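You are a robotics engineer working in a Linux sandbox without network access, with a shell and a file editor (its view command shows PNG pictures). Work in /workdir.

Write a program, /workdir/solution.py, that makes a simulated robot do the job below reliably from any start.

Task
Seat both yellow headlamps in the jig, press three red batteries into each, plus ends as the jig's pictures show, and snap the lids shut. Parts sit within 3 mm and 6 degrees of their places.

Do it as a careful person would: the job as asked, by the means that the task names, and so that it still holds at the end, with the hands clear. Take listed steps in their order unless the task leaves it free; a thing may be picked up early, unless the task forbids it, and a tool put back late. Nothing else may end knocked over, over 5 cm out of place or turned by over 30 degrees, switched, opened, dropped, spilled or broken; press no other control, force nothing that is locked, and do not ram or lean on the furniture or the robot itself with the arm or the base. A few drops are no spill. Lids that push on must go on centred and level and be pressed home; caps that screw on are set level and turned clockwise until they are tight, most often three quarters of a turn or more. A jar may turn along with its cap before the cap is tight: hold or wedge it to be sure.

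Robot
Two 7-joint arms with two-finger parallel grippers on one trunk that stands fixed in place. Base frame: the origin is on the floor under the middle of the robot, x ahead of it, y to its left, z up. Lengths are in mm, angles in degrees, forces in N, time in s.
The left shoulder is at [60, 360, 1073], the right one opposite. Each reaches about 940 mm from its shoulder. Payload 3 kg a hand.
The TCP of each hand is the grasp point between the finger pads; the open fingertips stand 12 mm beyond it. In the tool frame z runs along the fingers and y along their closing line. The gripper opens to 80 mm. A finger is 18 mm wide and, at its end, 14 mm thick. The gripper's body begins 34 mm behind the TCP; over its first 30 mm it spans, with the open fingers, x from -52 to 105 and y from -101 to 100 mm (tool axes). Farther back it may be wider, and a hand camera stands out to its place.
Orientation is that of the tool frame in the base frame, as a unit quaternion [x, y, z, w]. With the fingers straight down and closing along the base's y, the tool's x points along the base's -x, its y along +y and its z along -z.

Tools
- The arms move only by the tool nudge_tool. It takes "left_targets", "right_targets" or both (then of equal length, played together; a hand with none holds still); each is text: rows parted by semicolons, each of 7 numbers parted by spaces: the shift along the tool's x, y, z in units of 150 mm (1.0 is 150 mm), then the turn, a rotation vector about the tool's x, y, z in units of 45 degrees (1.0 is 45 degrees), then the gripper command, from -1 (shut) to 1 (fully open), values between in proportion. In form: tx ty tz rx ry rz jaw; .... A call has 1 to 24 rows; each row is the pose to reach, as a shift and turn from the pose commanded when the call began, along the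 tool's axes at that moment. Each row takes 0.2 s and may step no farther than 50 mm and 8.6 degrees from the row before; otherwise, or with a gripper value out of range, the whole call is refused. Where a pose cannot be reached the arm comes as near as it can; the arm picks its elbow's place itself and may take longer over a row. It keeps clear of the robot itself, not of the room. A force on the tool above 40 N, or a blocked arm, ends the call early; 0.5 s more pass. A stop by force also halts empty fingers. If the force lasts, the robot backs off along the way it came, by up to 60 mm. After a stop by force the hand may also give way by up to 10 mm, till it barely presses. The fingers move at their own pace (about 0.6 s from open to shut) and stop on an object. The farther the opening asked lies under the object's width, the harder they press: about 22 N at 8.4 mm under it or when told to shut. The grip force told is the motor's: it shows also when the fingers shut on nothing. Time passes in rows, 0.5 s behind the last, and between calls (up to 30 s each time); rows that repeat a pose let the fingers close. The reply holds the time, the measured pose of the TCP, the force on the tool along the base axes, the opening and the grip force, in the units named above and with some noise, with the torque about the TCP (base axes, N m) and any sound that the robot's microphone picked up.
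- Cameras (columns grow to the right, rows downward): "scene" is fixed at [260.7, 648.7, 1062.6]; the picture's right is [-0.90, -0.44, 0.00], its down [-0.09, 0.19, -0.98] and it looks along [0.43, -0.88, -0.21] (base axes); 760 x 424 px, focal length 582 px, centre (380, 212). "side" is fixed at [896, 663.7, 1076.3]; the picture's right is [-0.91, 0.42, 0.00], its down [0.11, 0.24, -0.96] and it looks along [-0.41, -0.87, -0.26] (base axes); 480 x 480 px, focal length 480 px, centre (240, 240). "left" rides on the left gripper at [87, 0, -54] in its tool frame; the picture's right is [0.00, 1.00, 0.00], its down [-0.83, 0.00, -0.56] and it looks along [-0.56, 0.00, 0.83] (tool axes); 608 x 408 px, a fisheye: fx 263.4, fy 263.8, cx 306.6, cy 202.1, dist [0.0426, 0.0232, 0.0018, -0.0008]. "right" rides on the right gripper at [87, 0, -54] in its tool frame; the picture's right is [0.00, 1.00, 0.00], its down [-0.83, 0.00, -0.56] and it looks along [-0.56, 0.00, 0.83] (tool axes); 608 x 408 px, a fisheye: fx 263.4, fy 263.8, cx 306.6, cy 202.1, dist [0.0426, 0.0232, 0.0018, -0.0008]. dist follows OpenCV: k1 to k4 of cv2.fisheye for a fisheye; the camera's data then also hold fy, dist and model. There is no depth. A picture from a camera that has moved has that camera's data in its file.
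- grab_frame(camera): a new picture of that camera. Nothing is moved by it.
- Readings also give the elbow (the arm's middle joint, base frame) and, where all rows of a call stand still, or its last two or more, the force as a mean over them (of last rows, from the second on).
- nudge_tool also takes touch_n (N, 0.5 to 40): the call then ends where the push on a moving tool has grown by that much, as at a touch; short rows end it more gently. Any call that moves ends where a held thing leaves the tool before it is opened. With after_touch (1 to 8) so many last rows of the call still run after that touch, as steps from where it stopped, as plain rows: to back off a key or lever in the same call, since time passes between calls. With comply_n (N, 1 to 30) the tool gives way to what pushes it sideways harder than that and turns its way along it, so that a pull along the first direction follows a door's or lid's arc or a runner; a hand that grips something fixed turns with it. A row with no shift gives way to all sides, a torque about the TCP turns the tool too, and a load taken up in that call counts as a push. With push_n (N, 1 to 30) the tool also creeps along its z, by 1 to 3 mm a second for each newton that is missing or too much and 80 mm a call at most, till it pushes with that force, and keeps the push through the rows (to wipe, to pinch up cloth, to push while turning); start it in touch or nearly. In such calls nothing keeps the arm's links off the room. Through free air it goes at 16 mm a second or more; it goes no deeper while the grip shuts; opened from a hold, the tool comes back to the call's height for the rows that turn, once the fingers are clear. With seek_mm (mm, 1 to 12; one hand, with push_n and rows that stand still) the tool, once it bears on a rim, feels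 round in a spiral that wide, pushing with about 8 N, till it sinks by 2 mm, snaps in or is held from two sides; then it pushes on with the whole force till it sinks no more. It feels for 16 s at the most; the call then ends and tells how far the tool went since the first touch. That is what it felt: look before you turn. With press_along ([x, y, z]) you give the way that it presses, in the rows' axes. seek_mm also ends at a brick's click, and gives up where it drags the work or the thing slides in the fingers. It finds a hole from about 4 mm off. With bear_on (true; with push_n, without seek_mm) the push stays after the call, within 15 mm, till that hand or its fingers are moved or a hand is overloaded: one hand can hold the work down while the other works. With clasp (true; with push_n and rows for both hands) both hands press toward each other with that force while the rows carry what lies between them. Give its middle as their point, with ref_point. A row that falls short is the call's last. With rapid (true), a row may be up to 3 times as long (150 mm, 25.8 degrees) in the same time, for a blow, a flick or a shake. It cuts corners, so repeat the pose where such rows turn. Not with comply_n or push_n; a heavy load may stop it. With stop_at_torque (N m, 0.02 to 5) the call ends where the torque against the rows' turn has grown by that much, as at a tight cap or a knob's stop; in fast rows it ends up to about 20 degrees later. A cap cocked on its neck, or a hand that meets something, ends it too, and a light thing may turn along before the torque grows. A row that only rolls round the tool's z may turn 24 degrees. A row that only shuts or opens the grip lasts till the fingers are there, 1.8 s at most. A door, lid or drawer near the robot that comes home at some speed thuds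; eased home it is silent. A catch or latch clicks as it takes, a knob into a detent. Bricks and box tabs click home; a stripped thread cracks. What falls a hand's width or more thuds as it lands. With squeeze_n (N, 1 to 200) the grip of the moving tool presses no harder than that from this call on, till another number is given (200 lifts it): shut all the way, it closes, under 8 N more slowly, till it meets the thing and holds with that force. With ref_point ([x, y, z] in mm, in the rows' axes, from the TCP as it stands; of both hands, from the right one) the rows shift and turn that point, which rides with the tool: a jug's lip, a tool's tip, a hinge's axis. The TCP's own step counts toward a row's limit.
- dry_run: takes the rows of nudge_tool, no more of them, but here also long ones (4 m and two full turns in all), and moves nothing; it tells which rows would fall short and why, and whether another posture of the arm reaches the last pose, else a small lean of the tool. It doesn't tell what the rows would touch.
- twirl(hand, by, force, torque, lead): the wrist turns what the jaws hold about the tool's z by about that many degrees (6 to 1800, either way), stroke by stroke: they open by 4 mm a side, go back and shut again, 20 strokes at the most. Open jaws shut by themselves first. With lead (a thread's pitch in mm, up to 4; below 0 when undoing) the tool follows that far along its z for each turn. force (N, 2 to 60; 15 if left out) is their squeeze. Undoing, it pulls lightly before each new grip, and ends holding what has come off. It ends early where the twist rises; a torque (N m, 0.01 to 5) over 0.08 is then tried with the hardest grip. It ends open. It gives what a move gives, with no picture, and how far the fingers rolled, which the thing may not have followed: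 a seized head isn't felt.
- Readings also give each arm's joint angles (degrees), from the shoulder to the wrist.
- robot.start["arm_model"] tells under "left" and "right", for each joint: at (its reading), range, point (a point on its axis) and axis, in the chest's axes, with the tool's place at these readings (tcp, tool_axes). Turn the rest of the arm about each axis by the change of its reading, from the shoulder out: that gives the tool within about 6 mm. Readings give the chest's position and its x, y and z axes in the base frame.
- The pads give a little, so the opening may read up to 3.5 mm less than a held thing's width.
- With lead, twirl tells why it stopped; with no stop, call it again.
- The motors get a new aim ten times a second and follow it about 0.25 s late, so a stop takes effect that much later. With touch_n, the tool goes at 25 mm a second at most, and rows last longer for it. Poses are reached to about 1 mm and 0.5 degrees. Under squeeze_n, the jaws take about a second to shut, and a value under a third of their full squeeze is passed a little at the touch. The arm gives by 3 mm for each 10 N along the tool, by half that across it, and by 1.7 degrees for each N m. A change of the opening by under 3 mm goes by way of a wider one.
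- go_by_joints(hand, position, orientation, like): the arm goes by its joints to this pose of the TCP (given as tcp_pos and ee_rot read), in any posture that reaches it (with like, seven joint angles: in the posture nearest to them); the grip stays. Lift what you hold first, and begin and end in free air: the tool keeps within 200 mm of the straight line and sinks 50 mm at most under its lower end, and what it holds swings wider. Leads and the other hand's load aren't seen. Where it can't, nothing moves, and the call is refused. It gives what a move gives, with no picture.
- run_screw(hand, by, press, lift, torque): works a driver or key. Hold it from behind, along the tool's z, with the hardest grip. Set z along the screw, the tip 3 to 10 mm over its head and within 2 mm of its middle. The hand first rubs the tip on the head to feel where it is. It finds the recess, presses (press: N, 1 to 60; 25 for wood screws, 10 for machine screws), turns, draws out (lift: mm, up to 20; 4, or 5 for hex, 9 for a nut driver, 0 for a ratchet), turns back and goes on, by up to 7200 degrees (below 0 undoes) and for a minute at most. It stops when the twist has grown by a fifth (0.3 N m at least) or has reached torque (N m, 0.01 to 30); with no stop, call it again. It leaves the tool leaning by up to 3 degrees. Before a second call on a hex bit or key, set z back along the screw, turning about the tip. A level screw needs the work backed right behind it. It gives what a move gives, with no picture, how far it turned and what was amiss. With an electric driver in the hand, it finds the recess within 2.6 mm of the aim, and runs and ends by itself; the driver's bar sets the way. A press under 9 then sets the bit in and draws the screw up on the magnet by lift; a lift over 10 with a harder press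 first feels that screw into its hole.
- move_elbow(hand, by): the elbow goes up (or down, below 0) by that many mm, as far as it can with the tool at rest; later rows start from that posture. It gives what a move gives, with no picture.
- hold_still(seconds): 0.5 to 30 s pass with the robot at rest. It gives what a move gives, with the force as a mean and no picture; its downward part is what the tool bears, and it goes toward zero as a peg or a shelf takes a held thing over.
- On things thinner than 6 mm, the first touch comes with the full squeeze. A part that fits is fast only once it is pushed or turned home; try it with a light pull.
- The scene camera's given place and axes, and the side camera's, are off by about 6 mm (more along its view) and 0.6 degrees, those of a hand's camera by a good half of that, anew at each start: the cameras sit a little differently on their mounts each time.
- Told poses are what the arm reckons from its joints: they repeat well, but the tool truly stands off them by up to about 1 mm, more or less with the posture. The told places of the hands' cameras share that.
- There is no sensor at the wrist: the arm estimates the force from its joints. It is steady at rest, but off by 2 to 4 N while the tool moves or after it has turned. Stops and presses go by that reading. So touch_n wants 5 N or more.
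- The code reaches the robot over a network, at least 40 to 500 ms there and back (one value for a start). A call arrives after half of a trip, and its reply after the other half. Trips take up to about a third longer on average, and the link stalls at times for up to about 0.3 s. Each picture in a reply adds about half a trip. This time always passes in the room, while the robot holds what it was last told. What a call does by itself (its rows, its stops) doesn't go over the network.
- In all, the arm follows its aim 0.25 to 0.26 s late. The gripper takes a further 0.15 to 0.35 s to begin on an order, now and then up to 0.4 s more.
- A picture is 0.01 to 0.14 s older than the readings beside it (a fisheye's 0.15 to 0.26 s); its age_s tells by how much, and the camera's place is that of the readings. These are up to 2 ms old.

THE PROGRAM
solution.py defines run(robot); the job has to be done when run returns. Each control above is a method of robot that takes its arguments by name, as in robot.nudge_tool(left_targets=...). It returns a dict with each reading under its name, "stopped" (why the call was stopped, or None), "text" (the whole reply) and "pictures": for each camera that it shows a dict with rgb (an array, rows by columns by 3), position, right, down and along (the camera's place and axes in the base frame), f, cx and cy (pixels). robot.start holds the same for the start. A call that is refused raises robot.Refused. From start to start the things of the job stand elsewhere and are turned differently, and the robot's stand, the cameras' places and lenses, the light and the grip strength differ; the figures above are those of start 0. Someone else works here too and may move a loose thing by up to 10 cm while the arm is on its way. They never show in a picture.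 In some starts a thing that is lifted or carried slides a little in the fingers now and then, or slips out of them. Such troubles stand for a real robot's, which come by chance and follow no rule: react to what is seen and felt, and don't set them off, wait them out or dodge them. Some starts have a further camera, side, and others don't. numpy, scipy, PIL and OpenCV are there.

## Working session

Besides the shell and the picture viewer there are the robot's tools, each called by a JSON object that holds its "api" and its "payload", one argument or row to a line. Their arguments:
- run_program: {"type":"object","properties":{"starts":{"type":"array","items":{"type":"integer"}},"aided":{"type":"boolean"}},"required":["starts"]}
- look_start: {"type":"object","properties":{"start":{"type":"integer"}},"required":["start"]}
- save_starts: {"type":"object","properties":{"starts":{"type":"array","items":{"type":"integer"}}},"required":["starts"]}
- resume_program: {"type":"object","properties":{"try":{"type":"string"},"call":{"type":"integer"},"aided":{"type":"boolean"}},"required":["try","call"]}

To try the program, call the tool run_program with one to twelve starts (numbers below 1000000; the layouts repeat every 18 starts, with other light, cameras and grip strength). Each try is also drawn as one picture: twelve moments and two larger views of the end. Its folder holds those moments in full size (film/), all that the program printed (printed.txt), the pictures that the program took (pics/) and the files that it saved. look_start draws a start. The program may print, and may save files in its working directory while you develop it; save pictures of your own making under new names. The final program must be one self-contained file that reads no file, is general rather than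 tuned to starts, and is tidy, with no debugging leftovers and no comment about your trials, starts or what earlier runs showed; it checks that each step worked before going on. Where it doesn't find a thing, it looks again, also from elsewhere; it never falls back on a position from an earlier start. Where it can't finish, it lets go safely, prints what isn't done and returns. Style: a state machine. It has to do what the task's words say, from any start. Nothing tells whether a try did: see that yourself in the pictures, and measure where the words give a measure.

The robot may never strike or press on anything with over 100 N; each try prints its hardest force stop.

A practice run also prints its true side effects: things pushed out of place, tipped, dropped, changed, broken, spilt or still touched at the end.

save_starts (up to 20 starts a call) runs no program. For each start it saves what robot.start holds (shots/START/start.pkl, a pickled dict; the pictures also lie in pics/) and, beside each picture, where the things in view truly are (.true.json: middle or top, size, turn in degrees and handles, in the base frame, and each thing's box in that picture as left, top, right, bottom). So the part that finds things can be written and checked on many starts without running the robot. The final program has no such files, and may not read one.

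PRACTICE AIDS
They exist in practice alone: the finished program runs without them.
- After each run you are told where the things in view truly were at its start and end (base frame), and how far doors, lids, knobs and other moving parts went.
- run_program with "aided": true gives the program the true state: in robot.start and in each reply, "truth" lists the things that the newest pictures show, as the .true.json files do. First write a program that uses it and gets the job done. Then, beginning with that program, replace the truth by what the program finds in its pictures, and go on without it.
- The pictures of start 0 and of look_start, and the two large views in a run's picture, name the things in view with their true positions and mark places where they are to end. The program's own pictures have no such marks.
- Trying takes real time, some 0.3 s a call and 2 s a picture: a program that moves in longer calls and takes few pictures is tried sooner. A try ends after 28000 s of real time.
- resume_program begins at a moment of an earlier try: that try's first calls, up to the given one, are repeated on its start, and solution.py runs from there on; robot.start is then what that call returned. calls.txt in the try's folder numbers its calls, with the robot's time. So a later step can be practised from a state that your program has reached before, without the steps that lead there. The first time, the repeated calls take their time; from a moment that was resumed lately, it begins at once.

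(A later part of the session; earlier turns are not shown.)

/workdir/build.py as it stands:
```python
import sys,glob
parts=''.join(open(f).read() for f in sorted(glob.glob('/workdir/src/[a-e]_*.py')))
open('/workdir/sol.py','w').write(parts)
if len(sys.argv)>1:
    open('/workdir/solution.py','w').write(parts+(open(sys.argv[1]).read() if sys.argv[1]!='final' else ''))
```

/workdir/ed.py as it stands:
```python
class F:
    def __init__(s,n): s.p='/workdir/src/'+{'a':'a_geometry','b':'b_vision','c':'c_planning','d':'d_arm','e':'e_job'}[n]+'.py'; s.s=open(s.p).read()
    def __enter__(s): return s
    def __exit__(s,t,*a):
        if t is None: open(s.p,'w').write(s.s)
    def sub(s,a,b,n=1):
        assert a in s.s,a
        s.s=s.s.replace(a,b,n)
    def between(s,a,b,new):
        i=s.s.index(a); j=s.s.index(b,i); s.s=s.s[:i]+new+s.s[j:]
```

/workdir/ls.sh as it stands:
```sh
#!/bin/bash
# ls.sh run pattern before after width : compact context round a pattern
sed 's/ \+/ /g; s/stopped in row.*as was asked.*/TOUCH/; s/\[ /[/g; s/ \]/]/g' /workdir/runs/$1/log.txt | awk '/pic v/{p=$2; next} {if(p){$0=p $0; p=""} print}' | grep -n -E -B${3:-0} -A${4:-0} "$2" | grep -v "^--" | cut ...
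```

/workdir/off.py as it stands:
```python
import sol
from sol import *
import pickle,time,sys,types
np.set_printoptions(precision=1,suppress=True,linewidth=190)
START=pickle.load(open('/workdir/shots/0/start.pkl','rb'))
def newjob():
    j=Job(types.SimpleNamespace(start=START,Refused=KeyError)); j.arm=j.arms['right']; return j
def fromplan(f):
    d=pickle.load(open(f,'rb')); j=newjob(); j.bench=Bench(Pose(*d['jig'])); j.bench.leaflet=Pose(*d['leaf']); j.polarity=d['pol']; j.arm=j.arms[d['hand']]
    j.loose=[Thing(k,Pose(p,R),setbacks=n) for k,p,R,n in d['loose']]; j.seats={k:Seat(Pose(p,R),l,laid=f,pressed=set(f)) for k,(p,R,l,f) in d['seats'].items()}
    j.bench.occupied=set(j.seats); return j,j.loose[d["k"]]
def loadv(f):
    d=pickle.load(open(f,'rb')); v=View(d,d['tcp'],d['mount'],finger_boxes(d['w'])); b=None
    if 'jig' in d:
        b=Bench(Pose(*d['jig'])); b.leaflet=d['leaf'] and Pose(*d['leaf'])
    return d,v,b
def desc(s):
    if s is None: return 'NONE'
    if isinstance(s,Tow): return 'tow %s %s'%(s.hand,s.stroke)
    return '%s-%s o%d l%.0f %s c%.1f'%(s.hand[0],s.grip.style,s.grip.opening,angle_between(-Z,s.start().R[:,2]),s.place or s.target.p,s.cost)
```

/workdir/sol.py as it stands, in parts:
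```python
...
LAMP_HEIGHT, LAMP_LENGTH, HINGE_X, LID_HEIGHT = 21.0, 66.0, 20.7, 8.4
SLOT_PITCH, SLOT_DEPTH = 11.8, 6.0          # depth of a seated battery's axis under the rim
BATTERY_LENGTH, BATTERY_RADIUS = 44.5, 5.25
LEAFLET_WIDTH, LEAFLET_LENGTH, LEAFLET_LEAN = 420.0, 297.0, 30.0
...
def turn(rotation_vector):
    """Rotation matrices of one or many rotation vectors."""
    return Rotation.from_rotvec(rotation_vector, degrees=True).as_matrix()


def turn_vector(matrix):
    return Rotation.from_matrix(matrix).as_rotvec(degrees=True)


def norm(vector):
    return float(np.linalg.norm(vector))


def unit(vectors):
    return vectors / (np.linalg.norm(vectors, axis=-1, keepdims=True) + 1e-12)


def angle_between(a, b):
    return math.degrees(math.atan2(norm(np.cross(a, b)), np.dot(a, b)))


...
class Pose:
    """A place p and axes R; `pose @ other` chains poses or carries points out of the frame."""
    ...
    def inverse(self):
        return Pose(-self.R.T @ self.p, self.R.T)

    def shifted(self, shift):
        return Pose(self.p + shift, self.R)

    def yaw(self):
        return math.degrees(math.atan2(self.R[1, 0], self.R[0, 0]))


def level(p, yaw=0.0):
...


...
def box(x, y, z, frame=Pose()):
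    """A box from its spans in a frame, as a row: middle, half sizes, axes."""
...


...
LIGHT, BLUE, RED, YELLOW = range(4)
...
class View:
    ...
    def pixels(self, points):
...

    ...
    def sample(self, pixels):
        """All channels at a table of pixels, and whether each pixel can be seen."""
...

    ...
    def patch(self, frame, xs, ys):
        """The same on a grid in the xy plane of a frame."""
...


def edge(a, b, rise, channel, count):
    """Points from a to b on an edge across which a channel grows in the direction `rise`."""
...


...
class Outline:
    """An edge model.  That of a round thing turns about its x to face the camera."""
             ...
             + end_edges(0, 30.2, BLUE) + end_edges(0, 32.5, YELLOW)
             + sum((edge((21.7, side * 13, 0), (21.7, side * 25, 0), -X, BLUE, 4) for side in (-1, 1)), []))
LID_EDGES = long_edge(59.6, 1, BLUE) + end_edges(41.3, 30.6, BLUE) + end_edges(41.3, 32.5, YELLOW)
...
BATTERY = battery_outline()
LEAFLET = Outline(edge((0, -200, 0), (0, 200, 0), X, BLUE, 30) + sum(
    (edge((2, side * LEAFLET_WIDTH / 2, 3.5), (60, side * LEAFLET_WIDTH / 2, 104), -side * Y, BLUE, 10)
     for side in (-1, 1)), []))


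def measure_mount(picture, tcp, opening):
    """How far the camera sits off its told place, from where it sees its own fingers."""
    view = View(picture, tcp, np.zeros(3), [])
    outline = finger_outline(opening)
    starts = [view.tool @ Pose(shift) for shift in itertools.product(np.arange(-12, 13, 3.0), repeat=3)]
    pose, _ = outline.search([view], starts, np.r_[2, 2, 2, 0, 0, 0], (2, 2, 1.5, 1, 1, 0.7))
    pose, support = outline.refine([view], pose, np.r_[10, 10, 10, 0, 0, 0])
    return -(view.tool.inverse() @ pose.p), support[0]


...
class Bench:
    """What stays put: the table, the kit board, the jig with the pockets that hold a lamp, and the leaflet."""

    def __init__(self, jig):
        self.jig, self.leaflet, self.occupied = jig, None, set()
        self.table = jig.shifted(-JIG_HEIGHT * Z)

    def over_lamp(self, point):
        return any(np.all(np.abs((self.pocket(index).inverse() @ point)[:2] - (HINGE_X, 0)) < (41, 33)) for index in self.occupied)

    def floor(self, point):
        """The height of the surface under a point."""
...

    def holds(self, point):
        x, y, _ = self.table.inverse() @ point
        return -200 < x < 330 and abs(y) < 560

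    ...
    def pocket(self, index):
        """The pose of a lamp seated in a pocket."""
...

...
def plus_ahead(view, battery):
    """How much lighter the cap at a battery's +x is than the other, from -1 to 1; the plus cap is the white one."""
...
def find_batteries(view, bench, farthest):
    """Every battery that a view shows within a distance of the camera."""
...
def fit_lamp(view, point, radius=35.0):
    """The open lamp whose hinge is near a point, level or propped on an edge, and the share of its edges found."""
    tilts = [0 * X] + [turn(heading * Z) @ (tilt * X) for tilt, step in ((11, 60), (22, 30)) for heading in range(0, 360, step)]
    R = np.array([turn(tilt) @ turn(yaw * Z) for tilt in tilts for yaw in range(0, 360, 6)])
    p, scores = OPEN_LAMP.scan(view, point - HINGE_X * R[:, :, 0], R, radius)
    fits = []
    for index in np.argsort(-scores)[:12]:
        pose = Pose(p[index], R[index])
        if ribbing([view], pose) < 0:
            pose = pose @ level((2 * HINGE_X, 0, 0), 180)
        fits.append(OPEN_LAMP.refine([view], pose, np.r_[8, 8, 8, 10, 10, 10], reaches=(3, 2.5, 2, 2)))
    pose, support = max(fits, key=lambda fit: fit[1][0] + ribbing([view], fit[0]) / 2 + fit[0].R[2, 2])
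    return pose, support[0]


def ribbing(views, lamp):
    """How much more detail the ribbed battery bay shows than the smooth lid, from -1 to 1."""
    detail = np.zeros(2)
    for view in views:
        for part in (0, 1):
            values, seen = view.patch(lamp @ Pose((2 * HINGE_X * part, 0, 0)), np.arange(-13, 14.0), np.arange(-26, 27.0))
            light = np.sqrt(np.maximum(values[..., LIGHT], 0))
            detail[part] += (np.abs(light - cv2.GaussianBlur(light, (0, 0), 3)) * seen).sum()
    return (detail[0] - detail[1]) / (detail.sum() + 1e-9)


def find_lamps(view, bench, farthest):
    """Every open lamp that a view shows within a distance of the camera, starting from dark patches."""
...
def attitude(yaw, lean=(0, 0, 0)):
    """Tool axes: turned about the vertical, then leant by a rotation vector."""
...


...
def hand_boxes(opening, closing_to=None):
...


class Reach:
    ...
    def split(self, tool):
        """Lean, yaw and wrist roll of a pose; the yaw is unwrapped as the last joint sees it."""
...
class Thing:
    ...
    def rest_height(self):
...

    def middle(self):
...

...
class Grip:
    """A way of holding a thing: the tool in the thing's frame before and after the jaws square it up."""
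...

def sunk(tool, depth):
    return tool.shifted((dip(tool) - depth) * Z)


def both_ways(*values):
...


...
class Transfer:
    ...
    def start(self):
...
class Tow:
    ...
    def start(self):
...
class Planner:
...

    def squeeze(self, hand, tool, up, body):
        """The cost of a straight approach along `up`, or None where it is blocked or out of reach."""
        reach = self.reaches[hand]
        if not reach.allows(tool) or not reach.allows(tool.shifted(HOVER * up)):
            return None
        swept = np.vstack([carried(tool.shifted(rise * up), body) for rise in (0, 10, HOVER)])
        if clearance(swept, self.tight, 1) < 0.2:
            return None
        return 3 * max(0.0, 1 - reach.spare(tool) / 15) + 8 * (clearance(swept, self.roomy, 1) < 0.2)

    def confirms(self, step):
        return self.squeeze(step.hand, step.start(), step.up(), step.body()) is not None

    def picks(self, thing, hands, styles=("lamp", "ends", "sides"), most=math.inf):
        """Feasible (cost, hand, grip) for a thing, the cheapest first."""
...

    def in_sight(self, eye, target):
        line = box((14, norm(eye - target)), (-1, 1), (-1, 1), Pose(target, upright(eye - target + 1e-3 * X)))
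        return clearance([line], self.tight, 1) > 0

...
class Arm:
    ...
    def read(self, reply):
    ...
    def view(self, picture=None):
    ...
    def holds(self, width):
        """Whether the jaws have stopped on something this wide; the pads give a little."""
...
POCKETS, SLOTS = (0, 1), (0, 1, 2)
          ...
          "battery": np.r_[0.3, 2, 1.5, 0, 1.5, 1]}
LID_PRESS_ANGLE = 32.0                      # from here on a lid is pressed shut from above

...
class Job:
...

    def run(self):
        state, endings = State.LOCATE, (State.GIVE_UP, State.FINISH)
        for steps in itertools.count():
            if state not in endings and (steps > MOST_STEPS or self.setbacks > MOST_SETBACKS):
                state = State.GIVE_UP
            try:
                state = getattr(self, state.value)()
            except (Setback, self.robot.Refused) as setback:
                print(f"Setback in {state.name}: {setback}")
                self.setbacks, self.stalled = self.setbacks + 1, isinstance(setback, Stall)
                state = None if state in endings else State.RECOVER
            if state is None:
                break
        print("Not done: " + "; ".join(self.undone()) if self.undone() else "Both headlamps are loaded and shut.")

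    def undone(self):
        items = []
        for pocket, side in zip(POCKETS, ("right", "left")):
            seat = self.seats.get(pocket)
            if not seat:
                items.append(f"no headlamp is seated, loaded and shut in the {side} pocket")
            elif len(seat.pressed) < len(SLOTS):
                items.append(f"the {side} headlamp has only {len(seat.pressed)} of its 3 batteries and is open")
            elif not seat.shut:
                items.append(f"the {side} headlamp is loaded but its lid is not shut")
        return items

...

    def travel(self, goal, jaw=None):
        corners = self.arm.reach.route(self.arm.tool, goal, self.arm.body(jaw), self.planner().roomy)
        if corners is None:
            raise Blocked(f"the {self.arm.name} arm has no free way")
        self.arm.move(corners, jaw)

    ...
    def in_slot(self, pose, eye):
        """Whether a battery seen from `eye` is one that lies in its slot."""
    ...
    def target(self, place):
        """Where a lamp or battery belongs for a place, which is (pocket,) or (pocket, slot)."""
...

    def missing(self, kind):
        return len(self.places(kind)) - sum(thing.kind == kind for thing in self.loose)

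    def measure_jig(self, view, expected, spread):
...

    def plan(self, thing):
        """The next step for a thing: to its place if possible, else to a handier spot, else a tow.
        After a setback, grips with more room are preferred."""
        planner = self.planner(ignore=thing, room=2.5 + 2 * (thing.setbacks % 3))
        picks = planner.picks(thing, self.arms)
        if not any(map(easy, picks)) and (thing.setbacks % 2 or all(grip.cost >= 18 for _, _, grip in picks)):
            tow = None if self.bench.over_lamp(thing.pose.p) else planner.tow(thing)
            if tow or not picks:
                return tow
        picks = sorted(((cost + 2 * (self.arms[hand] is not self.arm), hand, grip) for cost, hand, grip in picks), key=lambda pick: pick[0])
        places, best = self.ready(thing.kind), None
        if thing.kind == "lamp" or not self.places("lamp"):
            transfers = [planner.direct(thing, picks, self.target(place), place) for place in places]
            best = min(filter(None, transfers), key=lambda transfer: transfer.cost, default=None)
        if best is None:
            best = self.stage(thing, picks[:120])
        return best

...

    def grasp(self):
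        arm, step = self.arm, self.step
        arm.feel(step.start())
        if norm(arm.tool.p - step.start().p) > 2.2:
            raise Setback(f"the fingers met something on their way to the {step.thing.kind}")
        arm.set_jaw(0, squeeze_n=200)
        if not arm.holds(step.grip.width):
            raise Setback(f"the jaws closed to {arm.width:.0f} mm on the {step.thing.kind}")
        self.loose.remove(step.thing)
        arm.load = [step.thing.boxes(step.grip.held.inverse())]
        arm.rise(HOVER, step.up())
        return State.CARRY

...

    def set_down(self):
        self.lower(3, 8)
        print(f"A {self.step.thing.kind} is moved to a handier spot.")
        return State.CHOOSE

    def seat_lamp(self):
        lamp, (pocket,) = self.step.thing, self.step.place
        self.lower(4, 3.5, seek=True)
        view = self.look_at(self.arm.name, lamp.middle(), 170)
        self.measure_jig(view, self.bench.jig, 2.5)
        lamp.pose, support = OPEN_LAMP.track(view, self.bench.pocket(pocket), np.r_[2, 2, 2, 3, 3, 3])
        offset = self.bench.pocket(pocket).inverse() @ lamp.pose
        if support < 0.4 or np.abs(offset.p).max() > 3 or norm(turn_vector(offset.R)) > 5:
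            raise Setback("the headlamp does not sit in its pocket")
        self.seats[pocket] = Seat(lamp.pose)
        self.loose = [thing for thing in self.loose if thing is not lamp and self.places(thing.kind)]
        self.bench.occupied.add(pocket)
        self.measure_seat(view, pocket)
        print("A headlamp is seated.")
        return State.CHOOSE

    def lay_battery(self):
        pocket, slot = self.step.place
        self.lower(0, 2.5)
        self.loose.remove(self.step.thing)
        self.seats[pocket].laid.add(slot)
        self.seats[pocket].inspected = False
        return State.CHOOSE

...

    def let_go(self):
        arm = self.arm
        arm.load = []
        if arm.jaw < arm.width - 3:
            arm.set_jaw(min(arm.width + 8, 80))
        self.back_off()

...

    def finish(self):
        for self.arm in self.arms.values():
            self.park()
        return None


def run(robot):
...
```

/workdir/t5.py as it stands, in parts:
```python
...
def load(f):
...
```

{"api": "run_program", "payload": {
  "starts": [22,24,28],
  "aided": true
}}

```text
start 22: the program ran to its end; ended at 639 s after 354 calls; force stops 0; side effects: none; picture: runs/025_start22/film.png
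truly, at the start (base frame, mm): winter headlamp middle [644.0, 279.0, 756.0], turned 63.0 degrees; lithium battery middle [661.0, -298.0, 745.0], turned -28.0 degrees; lithium battery middle [563.0, 53.0, 745.0], turned -176.0 degrees; lithium battery middle [600.0, -120.0, 745.0], turned 82.0 degrees; winter headlamp middle [823.0, 258.0, 759.0], turned -159.0 degrees; lithium battery middle [705.0, -159.0, 756.0], turned 142.0 degrees; lithium battery middle [601.0, -266.0, 745.0], turned -51.0 degrees; lithium battery middle [623.0, -175.0, 756.0], turned 53.0 degrees; headlamp button middle [625.0, 289.0, 755.0], slid to -0.0 (shut 0.0, open 2.0); battery contact spring middle [655.0, 301.0, 757.0], slid to -0.0 (shut 0.0, open 3.0); winter headlamp lid middle [682.0, 262.0, 763.0], turned to 180.0 degrees (shut 0.0, open 180.0); lamp jig middle [718.0, 20.0, 762.0], turned -90.0 degrees; lamp kit board middle [725.0, 0.0, 751.0], turned -90.0 degrees; headlamp leaflet middle [963.0, -73.0, 873.0], turned -93.0 degrees
truly, at the end (base frame, mm): winter headlamp middle [735.0, -28.0, 777.0], turned 90.0 degrees; lithium battery middle [724.0, -28.0, 782.0], turned 90.0 degrees; lithium battery middle [747.0, -27.0, 782.0], turned 90.0 degrees; lithium battery middle [746.0, 72.0, 782.0], turned 91.0 degrees; winter headlamp middle [734.0, 71.0, 777.0], turned 91.0 degrees; lithium battery middle [735.0, 70.0, 782.0], turned -89.0 degrees; lithium battery middle [735.0, -29.0, 782.0], turned -90.0 degrees; lithium battery middle [723.0, 72.0, 782.0], turned 91.0 degrees
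truly, parts that move: headlamp button slides from 0 (shut) to 2 (open) mm: -0 at the start, -0 to -0 on the way, -0 at the end; battery contact spring slides from 0 (shut) to 3 (open) mm: -0 at the start, -0 to 1.6 on the way, 1.4 at the end; winter headlamp lid turns from 0 (shut) to 180 (open) degrees: 180 at the start, -0 to 180 on the way, -0 at the end; winter headlamp lid turns from 0 (shut) to 180 (open) degrees: 180 at the start, 180 to 180 on the way, 180 at the end; winter headlamp lid turns from 0 (shut) to 180 (open) degrees: 179.7 at the start, 179.7 to 179.7 on the way, 179.7 at the end; brown carton back bottom flap turns from 90 (shut) to 0 (open) degrees: 0 at the start, 0 to 0 on the way, 0 at the end; brown carton left bottom flap turns from 90 (shut) to 0 (open) degrees: 0 at the start, 0 to 0 on the way, 0 at the end; winter headlamp lid turns from 0 (shut) to 180 (open) degrees: 180 at the start, 180 to 180 on the way, 180 at the end
A lamp is no longer where it was seen.
A headlamp is seated.
Setback in CARRY: dropped
Setback in CARRY: dropped
A lamp is no longer where it was seen.
A headlamp is seated.
Setback in CARRY: dropped
Setback in AIM: no arm can get at the battery
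Setback in CARRY: dropped
A battery is moved to a handier spot.
Setback in CARRY: dropped
A battery is pressed in.
A battery is pressed in.
A battery is pressed in.
A battery is moved to a handier spot.
A battery is pressed in.
A battery is pressed in.
A battery is pressed in.
A lid is snapped shut.
A lid is snapped shut.
Both headlamps are loaded and shut.

start 24: the program ran to its end; ended at 643 s after 336 calls; force stops 0; side effects: none; picture: runs/025_start24/film.png
truly, at the start (base frame, mm): winter headlamp middle [777.0, 277.0, 750.0], turned -169.0 degrees; lithium battery middle [586.0, 161.0, 745.0], turned -147.0 degrees; lithium battery middle [591.0, -82.0, 745.0], turned 75.0 degrees; lithium battery middle [819.0, -126.0, 756.0], turned -105.0 degrees; winter headlamp middle [646.0, 286.0, 751.0], turned -119.0 degrees; lithium battery middle [746.0, -297.0, 745.0], turned 158.0 degrees; lithium battery middle [821.0, -262.0, 745.0], turned 9.0 degrees; lithium battery middle [739.0, -230.0, 756.0], turned -103.0 degrees; winter headlamp lid middle [610.0, 306.0, 757.0], turned to 180.0 degrees (shut 0.0, open 180.0); battery contact spring middle [634.0, 266.0, 757.0], slid to -0.0 (shut 0.0, open 3.0); headlamp button middle [664.0, 275.0, 750.0], slid to -0.0 (shut 0.0, open 2.0); winter headlamp lid middle [769.0, 317.0, 757.0], turned to 180.0 degrees (shut 0.0, open 180.0); lamp jig middle [717.0, 20.0, 762.0], turned -90.0 degrees; lamp kit board middle [725.0, 0.0, 751.0], turned -90.0 degrees
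truly, at the end (base frame, mm): winter headlamp middle [736.0, 71.0, 777.0], turned 90.0 degrees; lithium battery middle [724.0, 72.0, 782.0], turned 90.0 degrees; lithium battery middle [748.0, 72.0, 782.0], turned 90.0 degrees; lithium battery middle [736.0, 70.0, 782.0], turned -90.0 degrees; winter headlamp middle [736.0, -29.0, 777.0], turned 91.0 degrees; lithium battery middle [747.0, -28.0, 782.0], turned 91.0 degrees; lithium battery middle [724.0, -29.0, 782.0], turned 91.0 degrees; lithium battery middle [735.0, -30.0, 782.0], turned -89.0 degrees
truly, parts that move: winter headlamp lid turns from 0 (shut) to 180 (open) degrees: 180 at the start, 180 to 180 on the way, 180 at the end; battery contact spring slides from 0 (shut) to 3 (open) mm: -0 at the start, -0 to 1.6 on the way, 1.4 at the end; headlamp button slides from 0 (shut) to 2 (open) mm: -0 at the start, -0 to -0 on the way, -0 at the end; winter headlamp lid turns from 0 (shut) to 180 (open) degrees: 180 at the start, 180 to 180 on the way, 180 at the end; winter headlamp lid turns from 0 (shut) to 180 (open) degrees: 180 at the start, 27 to 180 on the way, 27.6 at the end; winter headlamp lid turns from 0 (shut) to 180 (open) degrees: 180 at the start, 180 to 180 on the way, 180 at the end; winter headlamp lid turns from 0 (shut) to 180 (open) degrees: 180 at the start, 180 to 180 on the way, 180 at the end; winter headlamp lid turns from 0 (shut) to 180 (open) degrees: 180 at the start, 180 to 180 on the way, 180 at the end
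Setback in CARRY: dropped
A headlamp is seated.
Setback in CARRY: dropped
Setback in CARRY: dropped
A headlamp is seated.
Setback in CARRY: dropped
Setback in CARRY: dropped
A battery is pressed in.
A battery is pressed in.
A battery is pressed in.
A battery is pressed in.
A battery is pressed in.
A battery is moved to a handier spot.
A battery is pressed in.
A lid is snapped shut.
A lid is snapped shut.
Both headlamps are loaded and shut.

start 28: the program ran to its end; ended at 584 s after 340 calls; force stops 0; side effects: hl battery on the floor; picture: runs/025_start28/film.png
truly, at the start (base frame, mm): winter headlamp middle [642.0, 307.0, 759.0], turned -93.0 degrees; lithium battery middle [592.0, 107.0, 745.0], turned -118.0 degrees; lithium battery middle [801.0, -213.0, 745.0], turned 3.0 degrees; lithium battery middle [718.0, -182.0, 756.0], turned 2.0 degrees; winter headlamp middle [637.0, 208.0, 762.0], turned -3.0 degrees; lithium battery middle [704.0, -104.0, 756.0], turned 69.0 degrees; lithium battery middle [568.0, -120.0, 745.0], turned 93.0 degrees; lithium battery middle [598.0, -2.0, 745.0], turned -142.0 degrees; winter headlamp lid middle [601.0, 312.0, 765.0], turned to 180.0 degrees (shut 0.0, open 180.0); headlamp button middle [664.0, 306.0, 758.0], slid to -0.0 (shut 0.0, open 2.0); battery contact spring middle [632.0, 332.0, 757.0], slid to -0.0 (shut 0.0, open 3.0); battery contact spring middle [614.0, 221.0, 768.0], slid to -0.0 (shut 0.0, open 3.0); battery contact spring middle [655.0, 331.0, 757.0], slid to -0.0 (shut 0.0, open 3.0); headlamp button middle [638.0, 229.0, 760.0], slid to -0.0 (shut 0.0, open 2.0); winter headlamp lid middle [635.0, 167.0, 768.0], turned to 180.0 degrees (shut 0.0, open 180.0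); lamp kit board middle [725.0, 50.0, 751.0], turned -90.0 degrees
truly, at the end (base frame, mm): winter headlamp middle [737.0, 118.0, 777.0], turned 90.0 degrees; lithium battery middle [475.0, 92.0, 11.0], turned -83.0 degrees; lithium battery middle [737.0, 118.0, 782.0], turned -90.0 degrees; lithium battery middle [750.0, 19.0, 782.0], turned 90.0 degrees; winter headlamp middle [738.0, 19.0, 777.0], turned 90.0 degrees; lithium battery middle [725.0, 119.0, 782.0], turned 90.0 degrees; lithium battery middle [725.0, 19.0, 782.0], turned 90.0 degrees; lithium battery middle [738.0, 18.0, 782.0], turned -90.0 degrees; headlamp button middle [716.0, 118.0, 776.0], slid to -0.0 (shut 0.0, open 2.0); door middle [100.0, -622.0, 999.0], turned to 0.0 degrees (shut 0.0, open 100.0)
truly, parts that move: winter headlamp lid turns from 0 (shut) to 180 (open) degrees: 180 at the start, 180 to 180 on the way, 180 at the end; headlamp button slides from 0 (shut) to 2 (open) mm: -0 at the start, -0 to -0 on the way, -0 at the end; battery contact spring slides from 0 (shut) to 3 (open) mm: -0 at the start, -0 to 1.6 on the way, 1.4 at the end; winter headlamp lid turns from 0 (shut) to 180 (open) degrees: 180 at the start, 179.8 to 180 on the way, 179.8 at the end; winter headlamp lid turns from 0 (shut) to 180 (open) degrees: 180 at the start, 180 to 180 on the way, 180 at the end; winter headlamp lid turns from 0 (shut) to 180 (open) degrees: 179.9 at the start, 179.9 to 179.9 on the way, 179.9 at the end; door turns from 0 (shut) to 100 (open) degrees: 0 at the start, 0 to 0 on the way, 0 at the end; winter headlamp lid turns from 0 (shut) to 180 (open) degrees: 180 at the start, 180 to 180 on the way, 180 at the end
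Setback in CARRY: dropped
Setback in LOOK: no arm can get at the lamp
Setback in LOOK: no arm can get at the lamp
A headlamp is seated.
A headlamp is seated.
Setback in CARRY: dropped
A battery is moved to a handier spot.
A battery is pressed in.
Setback in CARRY: dropped
A battery is pressed in.
A battery is pressed in.
Setback in CARRY: dropped
A battery is no longer where it was seen.
A battery is pressed in.
A battery is moved to a handier spot.
A battery is pressed in.
A battery is no longer where it was seen.
A battery is no longer where it was seen.
A battery is no longer where it was seen.
A battery is no longer where it was seen.
A battery is no longer where it was seen.
Not done: the right headlamp is loaded but its lid is not shut; the left headlamp has only 2 of its 3 batteries and is open
```

```bash
cd /workdir && for r in runs/025_*; do echo $r $(grep -E "^ +lid " $r/log.txt | tail -1 | cut -c1-150); grep -E "DROP|MOVED" $r/log.txt | tr -s ' ' | tr '\n' ';' | sed 's/lithium //g; s/winter head//g'; echo; done; ./ls.sh 025_start28 "no arm can" 4 0 170;  ./ls.sh 025_start22 "no arm can" 4 0 170
```

```text
runs/025_start22 lid 0.0 [([734.0, 71.0, 792.0], -0.0), ([735.0, -28.0, 792.0], -0.0)]
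 DROP lamp [754.6 119. 814.2]; DROP lamp [739. 94.9 817. ]; DROP battery [671.9 2.4 815.1]; DROP battery [ 641.7 -145. 802.7]; DROP battery [ 705.4 -113.9 806.8];
runs/025_start24 lid 0.0 [([735.0, 71.0, 792.0], -0.0), ([735.0, -29.0, 792.0], -0.0)]
 DROP battery [ 711.3 -129.5 796.7]; MOVED battery [ 723. -123. 756.]; DROP lamp [767.2 229.7 798.7]; DROP lamp [747.3 128.2 813.8]; DROP battery [624.7 153.9 792.3]; DROP battery [671.1 -53.3 812.4];
runs/025_start28
 MOVED lamp jig [717. 70. 762.]; DROP lamp [718.9 50.2 815.9]; DROP battery [620.9 88.5 796.3]; MOVED battery [475. 92. 11.]; DROP battery [ 701.9 -106.6 795.9]; DROP battery [739.9 63.6 859.4];
39-look [643.4 311.7 767.1]
40- plan NONE
41- #30 t=59 l [662.6 336.2 909.] yaw 30 lean 0 f [-1.8 3.6 5.6] w 80.0 e373 
42-v009 plan NONE
43: !! Setback('no arm can get at the lamp')
46-look [642.9 310.8 768.7]
47- plan NONE
48- #32 t=68 l [622.4 356.3 911.2] yaw 90 lean 0 f [-1. 6.7 8.9] w 80.0 e361 
49-v010 plan NONE
50: !! Setback('no arm can get at the lamp')
162-aim 
163- #103 t=188 l [600.3 -118.7 785.] yaw -188 lean 0 f [0.2 1.2 2.2] w 56.5 e255 
164-v027 tri [600.5 -118.5 745.] -> [600.4 -119.4 745.3] yaw 84 tilt 8 [68. 88.] TRUE [600.0, -120.0, 745.0] y82.0 t0
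165- plan NONE
166: !! Setback('no arm can get at the battery')
```

```bash
cd /workdir && cat > e4.py <<'E'
from ed import F
with F('e') as f:
    f.between('''        """A thing that seems to lie flat, or too low''','''            flat = level(''','''        """A thing that seems to lie flat is fitted again at the height of the surface under it."""
        pose = thing.pose
        height, tilt = self.bench.floor(pose.p) + thing.rest_height(), angle_between(pose.R[:, 2], Z)
        if tilt < 12 and pose.p[2] < height + min(2.5, 4 - tilt / 4) and not self.bench.over_lamp(pose.p):
''')
E
python e4.py; python build.py; python -m pyflakes sol.py 2>&1 | head; for f in src/*.py; do awk -v f=${f:4:1} 'length>120{print f":"NR": "$0}' $f; done | sed 's/:  */: /' | cut -c1-60 | wc -l; python - <<'E'
import re,collections
s=open('/workdir/sol.py').read()
c=collections.Counter(re.findall(r'[A-Za-z_]\w+',s))
defs=set(re.findall(r'def (\w+)',s))|set(re.findall(r'\b[A-Z][A-Z_]{2,}\b',s))
print([d for d in defs if c[d]==1])
E
which black ruff yapf autopep8
```

```text
python3.13: No module named pyflakes
31
['INTER_LINEAR', '__matmul__', 'INTER_NEAREST', 'BORDER_REPLICATE']which: no black in (/usr/local/sbin:/usr/local/bin:/usr/sbin:/usr/bin:/sbin:/bin)
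which: no ruff in (/usr/local/sbin:/usr/local/bin:/usr/sbin:/usr/bin:/sbin:/bin)
which: no yapf in (/usr/local/sbin:/usr/local/bin:/usr/sbin:/usr/bin:/sbin:/bin)
which: no autopep8 in (/usr/local/sbin:/usr/local/bin:/usr/sbin:/usr/bin:/sbin:/bin)
```

```bash
cd /workdir && cp -r src src_bak && for f in src/*.py; do awk -v f=${f:4:1} 'length>120{print f":"NR":"$0}' $f; done
```

```text
b:85:    return sum((edge((middle - 12, side * y, 0), (middle + 12, side * y, 0), side * Y, channel, 7) for side in (-1, 1)), [])
b:137:        values, seen = view.sample(np.stack(np.meshgrid(*map(np.arange, pixels.max((0, 1)) + 2 * reach + 1)), axis=-1) + corner)
b:139:        slopes = np.array([cv2.dilate(right * math.cos(a) + down * math.sin(a), np.ones((3, 3))) for a in np.arange(16) * np.pi / 8])
b:235:BAY_EDGES = sum((edge((x - 2.5, side * 23.3, -1.6), (x + 2.5, side * 23.3, -1.6), side * Y, LIGHT, 3) for x in (-6, 6) for side in (-1, 1)), [])
b:314:        return any(np.all(np.abs((self.pocket(index).inverse() @ point)[:2] - (HINGE_X, 0)) < (41, 33)) for index in self.occupied)
b:347:                + [box((0, 0), (y, y + 50), (z, z + 70), sheet) for y in range(-200, 200, 50) for z in range(12, 290, 70)])
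b:371:    front = battery @ Pose(R=battery.R.T @ np.stack([battery.R[:, 0], across, np.cross(battery.R[:, 0], across)], axis=1))
b:374:    minus, plus = (np.median(values[end, :, LIGHT]) if seen[end].mean() > 0.5 else 0.4 for end in (slice(0, 4), slice(4, 8)))
b:403:    tilts = [0 * X] + [turn(heading * Z) @ (tilt * X) for tilt, step in ((11, 60), (22, 30)) for heading in range(0, 360, step)]
b:421:            values, seen = view.patch(lamp @ Pose((2 * HINGE_X * part, 0, 0)), np.arange(-13, 14.0), np.arange(-26, 27.0))
b:439:            if support > 0.35 and support + ribbing([view], pose) > 1.05 and all(norm(pose.p - other.p) > 30 for other in found):
b:447:    starts = [pose.shifted(depth * sight) @ Pose(R=turn(tilt * Y)) for depth in np.arange(-14, 14.1, 2) for tilt in range(-24, 25, 6)]
b:453:    """How far a lid stands open: the angle at which a drawing of the lamp, yellow outside and dark inside, fits best."""
b:457:    section = np.array([(i * x, j * y, 0) for x, y in ((20.7, 25), (18.5, 30.5), (13, 33)) for i in (-1, 1) for j in (-1, 1)])
b:462:            faces = [np.vstack([section, section - depth * Z])] + [section] * bool((shell.inverse() @ view.camera.p)[2] > 0)
b:464:                cv2.fillConvexPoly(drawing, cv2.convexHull(np.rint(view.pixels(shell @ points)).astype(np.int32)), colour)
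c:53:        return [Pose(start.p + k * (goal.p - start.p), attitude(yaw_a + k * (yaw_b - yaw_a), lean_a + k * (lean_b - lean_a)))
c:152:    for yaw, lean, across, opening in itertools.product((90, -90), both_ways(10, 18, 25, 31, 35, 40), both_ways(3, 5.5, 6.7), (57, 52)):
c:174:            grips.append(Grip("sides", level(along * X, skew) @ held, held.shifted(along * X), opening, 2 * BATTERY_RADIUS, cost))
c:323:                extra = self.squeeze(hand, thing.pose @ grip.tool, thing.pose.R[:, 2], hand_boxes(grip.opening, grip.width))
c:360:                flat = all(bench.floor(pose @ (i * 26, j * min(half_y, 36), 0)) == floor for i in (-1, 1) for j in (-1, 1))
d:53:            if "out of reach" in self.reply["text"] and (norm(goal.p - self.tool.p) > 3 or norm(turn_vector(goal.R.T @ self.tool.R)) > 2):
e:122:        return min(self.arms, key=lambda hand: norm(point - self.arms[hand].reach.shoulder) - 130 * (self.arms[hand] is self.arm))
e:140:                     if all(norm(pose.p - seat.pose.p) > 20 for seat in self.seats.values()) and not self.bench.over_lamp(pose.p)]
e:209:        return support > 0.5 and plus_ahead(view, pose) > 0.2 and np.all(np.abs(target.inverse() @ pose.p) < (5, 3.5, 7))
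e:248:        spots = [self.bench.table @ (x, y, 0) for x, y in ((-90, 0), (-90, -230), (60, -250), (-90, 250), (50, 220), (60, 0))]
e:293:        self.thing = min(due, key=lambda thing: (thing.kind == "lamp", thing.setbacks, not self.bench.over_lamp(thing.pose.p),
e:306:        picks = sorted(((cost + 2 * (self.arms[hand] is not self.arm), hand, grip) for cost, hand, grip in picks), key=lambda pick: pick[0])
e:418:            step.grip = replace(step.grip, held=(pose if step.thing.kind == "lamp" else level(pose.p, pose.yaw())).inverse() @ arm.tool)
e:509:        point = np.array([(slot - 1) * SLOT_PITCH - 1.5, -8 * self.polarity[self.pocket, slot], BATTERY_RADIUS - SLOT_DEPTH])
e:597:            seat.inspected = seat.inspected and (len(seat.pressed) == len(SLOTS) or norm(seat.pose.p - arm.tool.p) > 150)
```

```bash
cd /workdir && cat > e5.py <<'E'
from ed import F
def line(f,n,new,count=1):
    f.todo.append((n,count,new))
def flush(f):
    L=f.s.split('\n')
    for n,c,new in sorted(f.todo,reverse=True): L[n-1:n-1+c]=new.split('\n')
    f.s='\n'.join(L)
with F('b') as f:
    f.todo=[]
    line(f,85,'''    return [row for side in (-1, 1)
            for row in edge((middle - 12, side * y, 0), (middle + 12, side * y, 0), side * Y, channel, 7)]''')
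    line(f,137,'''        columns, rows = map(np.arange, pixels.max((0, 1)) + 2 * reach + 1)
        values, seen = view.sample(np.stack(np.meshgrid(columns, rows), axis=-1) + corner)''')
    line(f,139,'''        slopes = np.array([cv2.dilate(right * math.cos(a) + down * math.sin(a), np.ones((3, 3)))
                           for a in np.arange(16) * np.pi / 8])''')
    line(f,235,'''BAY_EDGES = [row for x in (-6, 6) for side in (-1, 1)
             for row in edge((x - 2.5, side * 23.3, -1.6), (x + 2.5, side * 23.3, -1.6), side * Y, LIGHT, 3)]''')
    line(f,314,'''        """Whether a point lies over a seated lamp or its open lid."""
        return any(np.all(np.abs((self.pocket(index).inverse() @ point)[:2] - (HINGE_X, 0)) < (41, 33))
                   for index in self.occupied)''')
    line(f,347,'''                + [box((0, 0), (y, y + 50), (z, z + 70), sheet)
                   for y in range(-200, 200, 50) for z in range(12, 290, 70)])''')
    line(f,370,'''    axis = battery.R[:, 0]
    across = unit(np.cross(view.camera.p - battery.p, axis))
    front = Pose(battery.p, np.stack([axis, across, np.cross(axis, across)], axis=1))''',2)
    line(f,374,'''    minus, plus = (np.median(values[end, :, LIGHT]) if seen[end].mean() > 0.5 else 0.4
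                   for end in (slice(0, 4), slice(4, 8)))''')
    line(f,403,'''    tilts = [0 * X] + [turn(heading * Z) @ (tilt * X)
                       for tilt, step in ((11, 60), (22, 30)) for heading in range(0, 360, step)]''')
    line(f,421,'''            frame = lamp @ Pose((2 * HINGE_X * part, 0, 0))
            values, seen = view.patch(frame, np.arange(-13, 14.0), np.arange(-26, 27.0))''')
    line(f,439,'''            convincing = support > 0.35 and support + ribbing([view], pose) > 1.05
            if convincing and all(norm(pose.p - other.p) > 30 for other in found):''')
    line(f,447,'''    starts = [pose.shifted(depth * sight) @ Pose(R=turn(tilt * Y))
              for depth in np.arange(-14, 14.1, 2) for tilt in range(-24, 25, 6)]''')
    line(f,453,'''    """How far a lid stands open: the angle at which a drawing, yellow outside and dark inside, fits best."""''')
    line(f,457,'''    section = np.array([(i * x, j * y, 0) for x, y in ((20.7, 25), (18.5, 30.5), (13, 33))
                        for i in (-1, 1) for j in (-1, 1)])''')
    line(f,462,'''            inside_shows = bool((shell.inverse() @ view.camera.p)[2] > 0)
            faces = [np.vstack([section, section - depth * Z])] + [section] * inside_shows''')
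    line(f,464,'''                hull = cv2.convexHull(np.rint(view.pixels(shell @ points)).astype(np.int32))
                cv2.fillConvexPoly(drawing, hull, colour)''')
    flush(f)
    f.sub('''             + sum((edge((21.7, side * 13, 0), (21.7, side * 25, 0), -X, BLUE, 4) for side in (-1, 1)), []))''',
          '''             + [row for side in (-1, 1) for row in edge((21.7, side * 13, 0), (21.7, side * 25, 0), -X, BLUE, 4)])''')
    f.between("LEAFLET = Outline(","\n\ndef measure_mount",'''LEAFLET = Outline(edge((0, -200, 0), (0, 200, 0), X, BLUE, 30)
                  + [row for y in (-LEAFLET_WIDTH / 2, LEAFLET_WIDTH / 2)
                     for row in edge((2, y, 3.5), (60, y, 104), -np.sign(y) * Y, BLUE, 10)])
''')
    f.sub("ribbing([view], pose) < 0","ribbing(view, pose) < 0"); f.sub("ribbing([view], fit[0])","ribbing(view, fit[0])"); f.sub("ribbing([view], pose) > 1.05","ribbing(view, pose) > 1.05")
    f.between("def ribbing(views","    return (detail[0]",'''def ribbing(view, lamp):
    """How much more detail the ribbed battery bay shows than the smooth lid, from -1 to 1."""
    detail = []
    for part in (lamp, lamp @ Pose(2 * HINGE_X * X)):
        values, seen = view.patch(part, np.arange(-13, 14.0), np.arange(-26, 27.0))
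        light = np.sqrt(np.maximum(values[..., LIGHT], 0))
        detail.append((np.abs(light - cv2.GaussianBlur(light, (0, 0), 3)) * seen).sum())
''')
    f.sub("(detail.sum() + 1e-9)","(sum(detail) + 1e-9)")
    f.sub('''    def holds(self, point):
        x, y, _''','''    def holds(self, point):
        """Whether a point lies in the working area of the table."""
        x, y, _''')
    f.sub('''"""What stays put: the table, the kit board, the jig with the pockets that hold a lamp, and the leaflet."""''','''"""The surroundings: the table, the kit board, the jig with the pockets that hold a lamp, and the leaflet."""''')
with F('c') as f:
    f.todo=[]
    line(f,53,'''        return [Pose(start.p + k * (goal.p - start.p),
                     attitude(yaw_a + k * (yaw_b - yaw_a), lean_a + k * (lean_b - lean_a)))''')
    line(f,152,'''    for yaw, lean, across, opening in itertools.product((90, -90), both_ways(10, 18, 25, 31, 35, 40),
                                                        both_ways(3, 5.5, 6.7), (57, 52)):''')
    line(f,174,'''            tool = level(along * X, skew) @ held
            grips.append(Grip("sides", tool, held.shifted(along * X), opening, 2 * BATTERY_RADIUS, cost))''')
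    line(f,323,'''                body = hand_boxes(grip.opening, grip.width)
                extra = self.squeeze(hand, thing.pose @ grip.tool, thing.pose.R[:, 2], body)''')
    line(f,360,'''                corners = [pose @ (i * 26, j * min(half_y, 36), 0) for i in (-1, 1) for j in (-1, 1)]
                flat = all(bench.floor(corner) == floor for corner in corners)''')
    flush(f)
    f.s=f.s.replace('self.squeeze(','self.approach_cost(').replace('def squeeze(','def approach_cost(')
    f.sub('''    def confirms(self, step):
''','''    def confirms(self, step):
        """Whether the approach of a planned step is still free."""
''')
    f.sub('''    def in_sight(self, eye, target):
''','''    def in_sight(self, eye, target):
        """Whether nothing stands between a camera and a point."""
''')
    f.sub('''def sunk(tool, depth):
''','''def sunk(tool, depth):
    """The tool, moved up or down to where its dip is this deep."""
''')
with F('d') as f:
    f.todo=[]
    line(f,53,'''            short = norm(goal.p - self.tool.p) > 3 or norm(turn_vector(goal.R.T @ self.tool.R)) > 2
            if short and "out of reach" in self.reply["text"]:''')
    flush(f)
with F('e') as f:
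    f.todo=[]
    line(f,122,'''        return min(self.arms.values(), key=lambda arm: norm(point - arm.reach.shoulder) - 130 * (arm is self.arm)).name''')
    line(f,139,'''            found = [pose for pose in find_lamps(view, self.bench, farthest) if not self.bench.over_lamp(pose.p)]''',2)
    line(f,209,'''        in_place = np.all(np.abs(target.inverse() @ pose.p) < (5, 3.5, 7))
        return in_place and support > 0.5 and plus_ahead(view, pose) > 0.2''')
    line(f,248,'''        spots = [self.bench.table @ (x, y, 0) for x, y in SEARCH_SPOTS]''')
    line(f,293,'''        self.thing = min(due, key=self.urgency)''',2)
    line(f,306,'''        picks = [(cost + 2 * (hand != self.arm.name), hand, grip) for cost, hand, grip in picks]
        picks.sort(key=lambda pick: pick[0])''')
    line(f,418,'''            seen = pose if step.thing.kind == "lamp" else level(pose.p, pose.yaw())
            step.grip = replace(step.grip, held=seen.inverse() @ arm.tool)''')
    line(f,509,'''        plus = self.polarity[self.pocket, slot]
        point = np.array([(slot - 1) * SLOT_PITCH - 1.5, -8 * plus, BATTERY_RADIUS - SLOT_DEPTH])''')
    line(f,597,'''            if len(seat.pressed) < len(SLOTS) and norm(seat.pose.p - arm.tool.p) < 150:
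                seat.inspected = False''')
    flush(f)
    f.sub('''    def plan(self, thing):''','''    def urgency(self, thing):
        """Sorts batteries before lamps, then the untroubled, those that lie on a lamp, and the near ones first."""
        return (thing.kind == "lamp", thing.setbacks, not self.bench.over_lamp(thing.pose.p),
                norm(thing.middle() - self.arm.tool.p))

    def plan(self, thing):''')
    f.sub('''LID_PRESS_ANGLE = 32.0 ''','''SEARCH_SPOTS = ((-90, 0), (-90, -230), (60, -250), (-90, 250), (50, 220), (60, 0))      # round the jig's foot
LID_PRESS_ANGLE = 32.0 ''')
    f.sub('''    def travel(self, goal, jaw=None):
''','''    def travel(self, goal, jaw=None):
        """Take the working arm to a pose by a free way."""
''')
    f.sub('''    def grasp(self):
''','''    def grasp(self):
        """Come down round the thing, shut the jaws, check their width and lift."""
''')
    f.sub('''    def set_down(self):
''','''    def set_down(self):
        """Put the load on its spot on the bench; it is looked at anew before its next step."""
''')
    f.sub('''    def seat_lamp(self):
''','''    def seat_lamp(self):
        """Lower the lamp into its pocket, and see that it sits there."""
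''')
    f.sub('''    def lay_battery(self):
''','''    def lay_battery(self):
        """Let the battery go in its slot, which is inspected next."""
''')
    f.sub('''    def finish(self):
''','''    def finish(self):
        """Draw both hands clear."""
''')
    f.sub('''    def let_go(self):
''','''    def let_go(self):
        """Open the jaws if they press on anything, and get clear."""
''')
    f.sub('''    def missing(self, kind):
''','''    def missing(self, kind):
        """How many things of a kind have yet to be found."""
''')
    f.sub('''    def run(self):
''','''    def run(self):
        """Step from state to state; a setback leads to RECOVER, and too many of them to GIVE_UP."""
''')
    f.sub('''    def undone(self):
''','''    def undone(self):
        """What is left of the job, in words."""
''')
E
python e5.py; python build.py; awk 'length>120{print NR": "$0}' sol.py; diff <(cat src_bak/e_job.py) src/e_job.py | grep '^<' | cut -c1-110; timeout 300 python seq.py 2 5 17; python t35.py | head -1
```

```text
<         return min(self.arms, key=lambda hand: norm(point - self.arms[hand].reach.shoulder) - 130 * (self.ar
<             found = [pose for pose in find_lamps(view, self.bench, farthest)
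<                      if all(norm(pose.p - seat.pose.p) > 20 for seat in self.seats.values()) and not self.be
<         return support > 0.5 and plus_ahead(view, pose) > 0.2 and np.all(np.abs(target.inverse() @ pose.p) <
<         spots = [self.bench.table @ (x, y, 0) for x, y in ((-90, 0), (-90, -230), (60, -250), (-90, 250), (5
<         self.thing = min(due, key=lambda thing: (thing.kind == "lamp", thing.setbacks, not self.bench.over_l
<                                                  norm(thing.middle() - self.arm.tool.p)))
<         picks = sorted(((cost + 2 * (self.arms[hand] is not self.arm), hand, grip) for cost, hand, grip in p
<             step.grip = replace(step.grip, held=(pose if step.thing.kind == "lamp" else level(pose.p, pose.y
<         point = np.array([(slot - 1) * SLOT_PITCH - 1.5, -8 * self.polarity[self.pocket, slot], BATTERY_RADI
<             seat.inspected = seat.inspected and (len(seat.pressed) == len(SLOTS) or norm(seat.pose.p - arm.t
2 [768. -30.] 10s steps 13 tows 2 [] 0
5 [718.  20.] 12s steps 10 tows 1 [] 0
17 [718.  20.] 15s steps 12 tows 1 [] 0
74 0 0 [ 1.6  2.5  7.  17.7]
```

```bash
cd /workdir && cat > e6.py <<'E'
from ed import F
with F('e') as f:
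    f.between('''        """Bring the loose things of a kind up to date with a view."""''','''        known = [thing''','''        """Bring the loose things of a kind up to date with a view.  On a seated lamp, only steep views count."""
        eye, planner = view.camera.p, self.planner()
        if kind == "lamp":
            found = [pose for pose in find_lamps(view, self.bench, farthest)
                     if all(norm(pose.p - seat.pose.p) > 18 for seat in self.seats.values())]
        else:
            found = [pose for pose in find_batteries(view, self.bench, farthest) if not self.in_slot(pose, eye)]
        found = [pose for pose in found if not self.bench.over_lamp(pose.p) or angle_between(eye - pose.p, Z) < 35]
''')
E
python e6.py; python build.py; cat > t36.py <<'E'
from off import *
import glob
n=0
for f in sorted(glob.glob('runs/02[345]_*/v0[012]*.pkl')):
    d=pickle.load(open(f,'rb'))
    if len(d.get('seats',{}))!=1 or d['state'] not in('look','search'): continue
    d,v,b=loadv(f); b.occupied=set(d['seats']); n+=1
    T=np.array([t['centre'] for t in d['truth'] if t['name']=='winter headlamp'])+[0,0,10.5]
    for p in find_lamps(v,b,330):
        e=np.linalg.norm(T-p.p,axis=1).min()
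        if e>12: print(f[5:],p.p,'err %.0f'%e,b.over_lamp(p.p),'angle %.0f'%angle_between(v.camera.p-p.p,Z))
print(n)
E
python t36.py
```

```text
023_start27/v010.pkl [810.6 139.6 811.6] err 39 False angle 55
024_start15/v012.pkl [716.2 -12.7 809.1] err 33 True angle 52
025_start22/v014.pkl [538.   73.7 749. ] err 224 False angle 46
025_start24/v019.pkl [731.9  -9.5 809.2] err 30 True angle 45
24
```

```bash
cd /workdir && python build.py final; cp solution.py final_v2.py; grep -n -E "devhook|open\(|pickle|truth" solution.py; wc -l solution.py
```

```text
1880 solution.py
```

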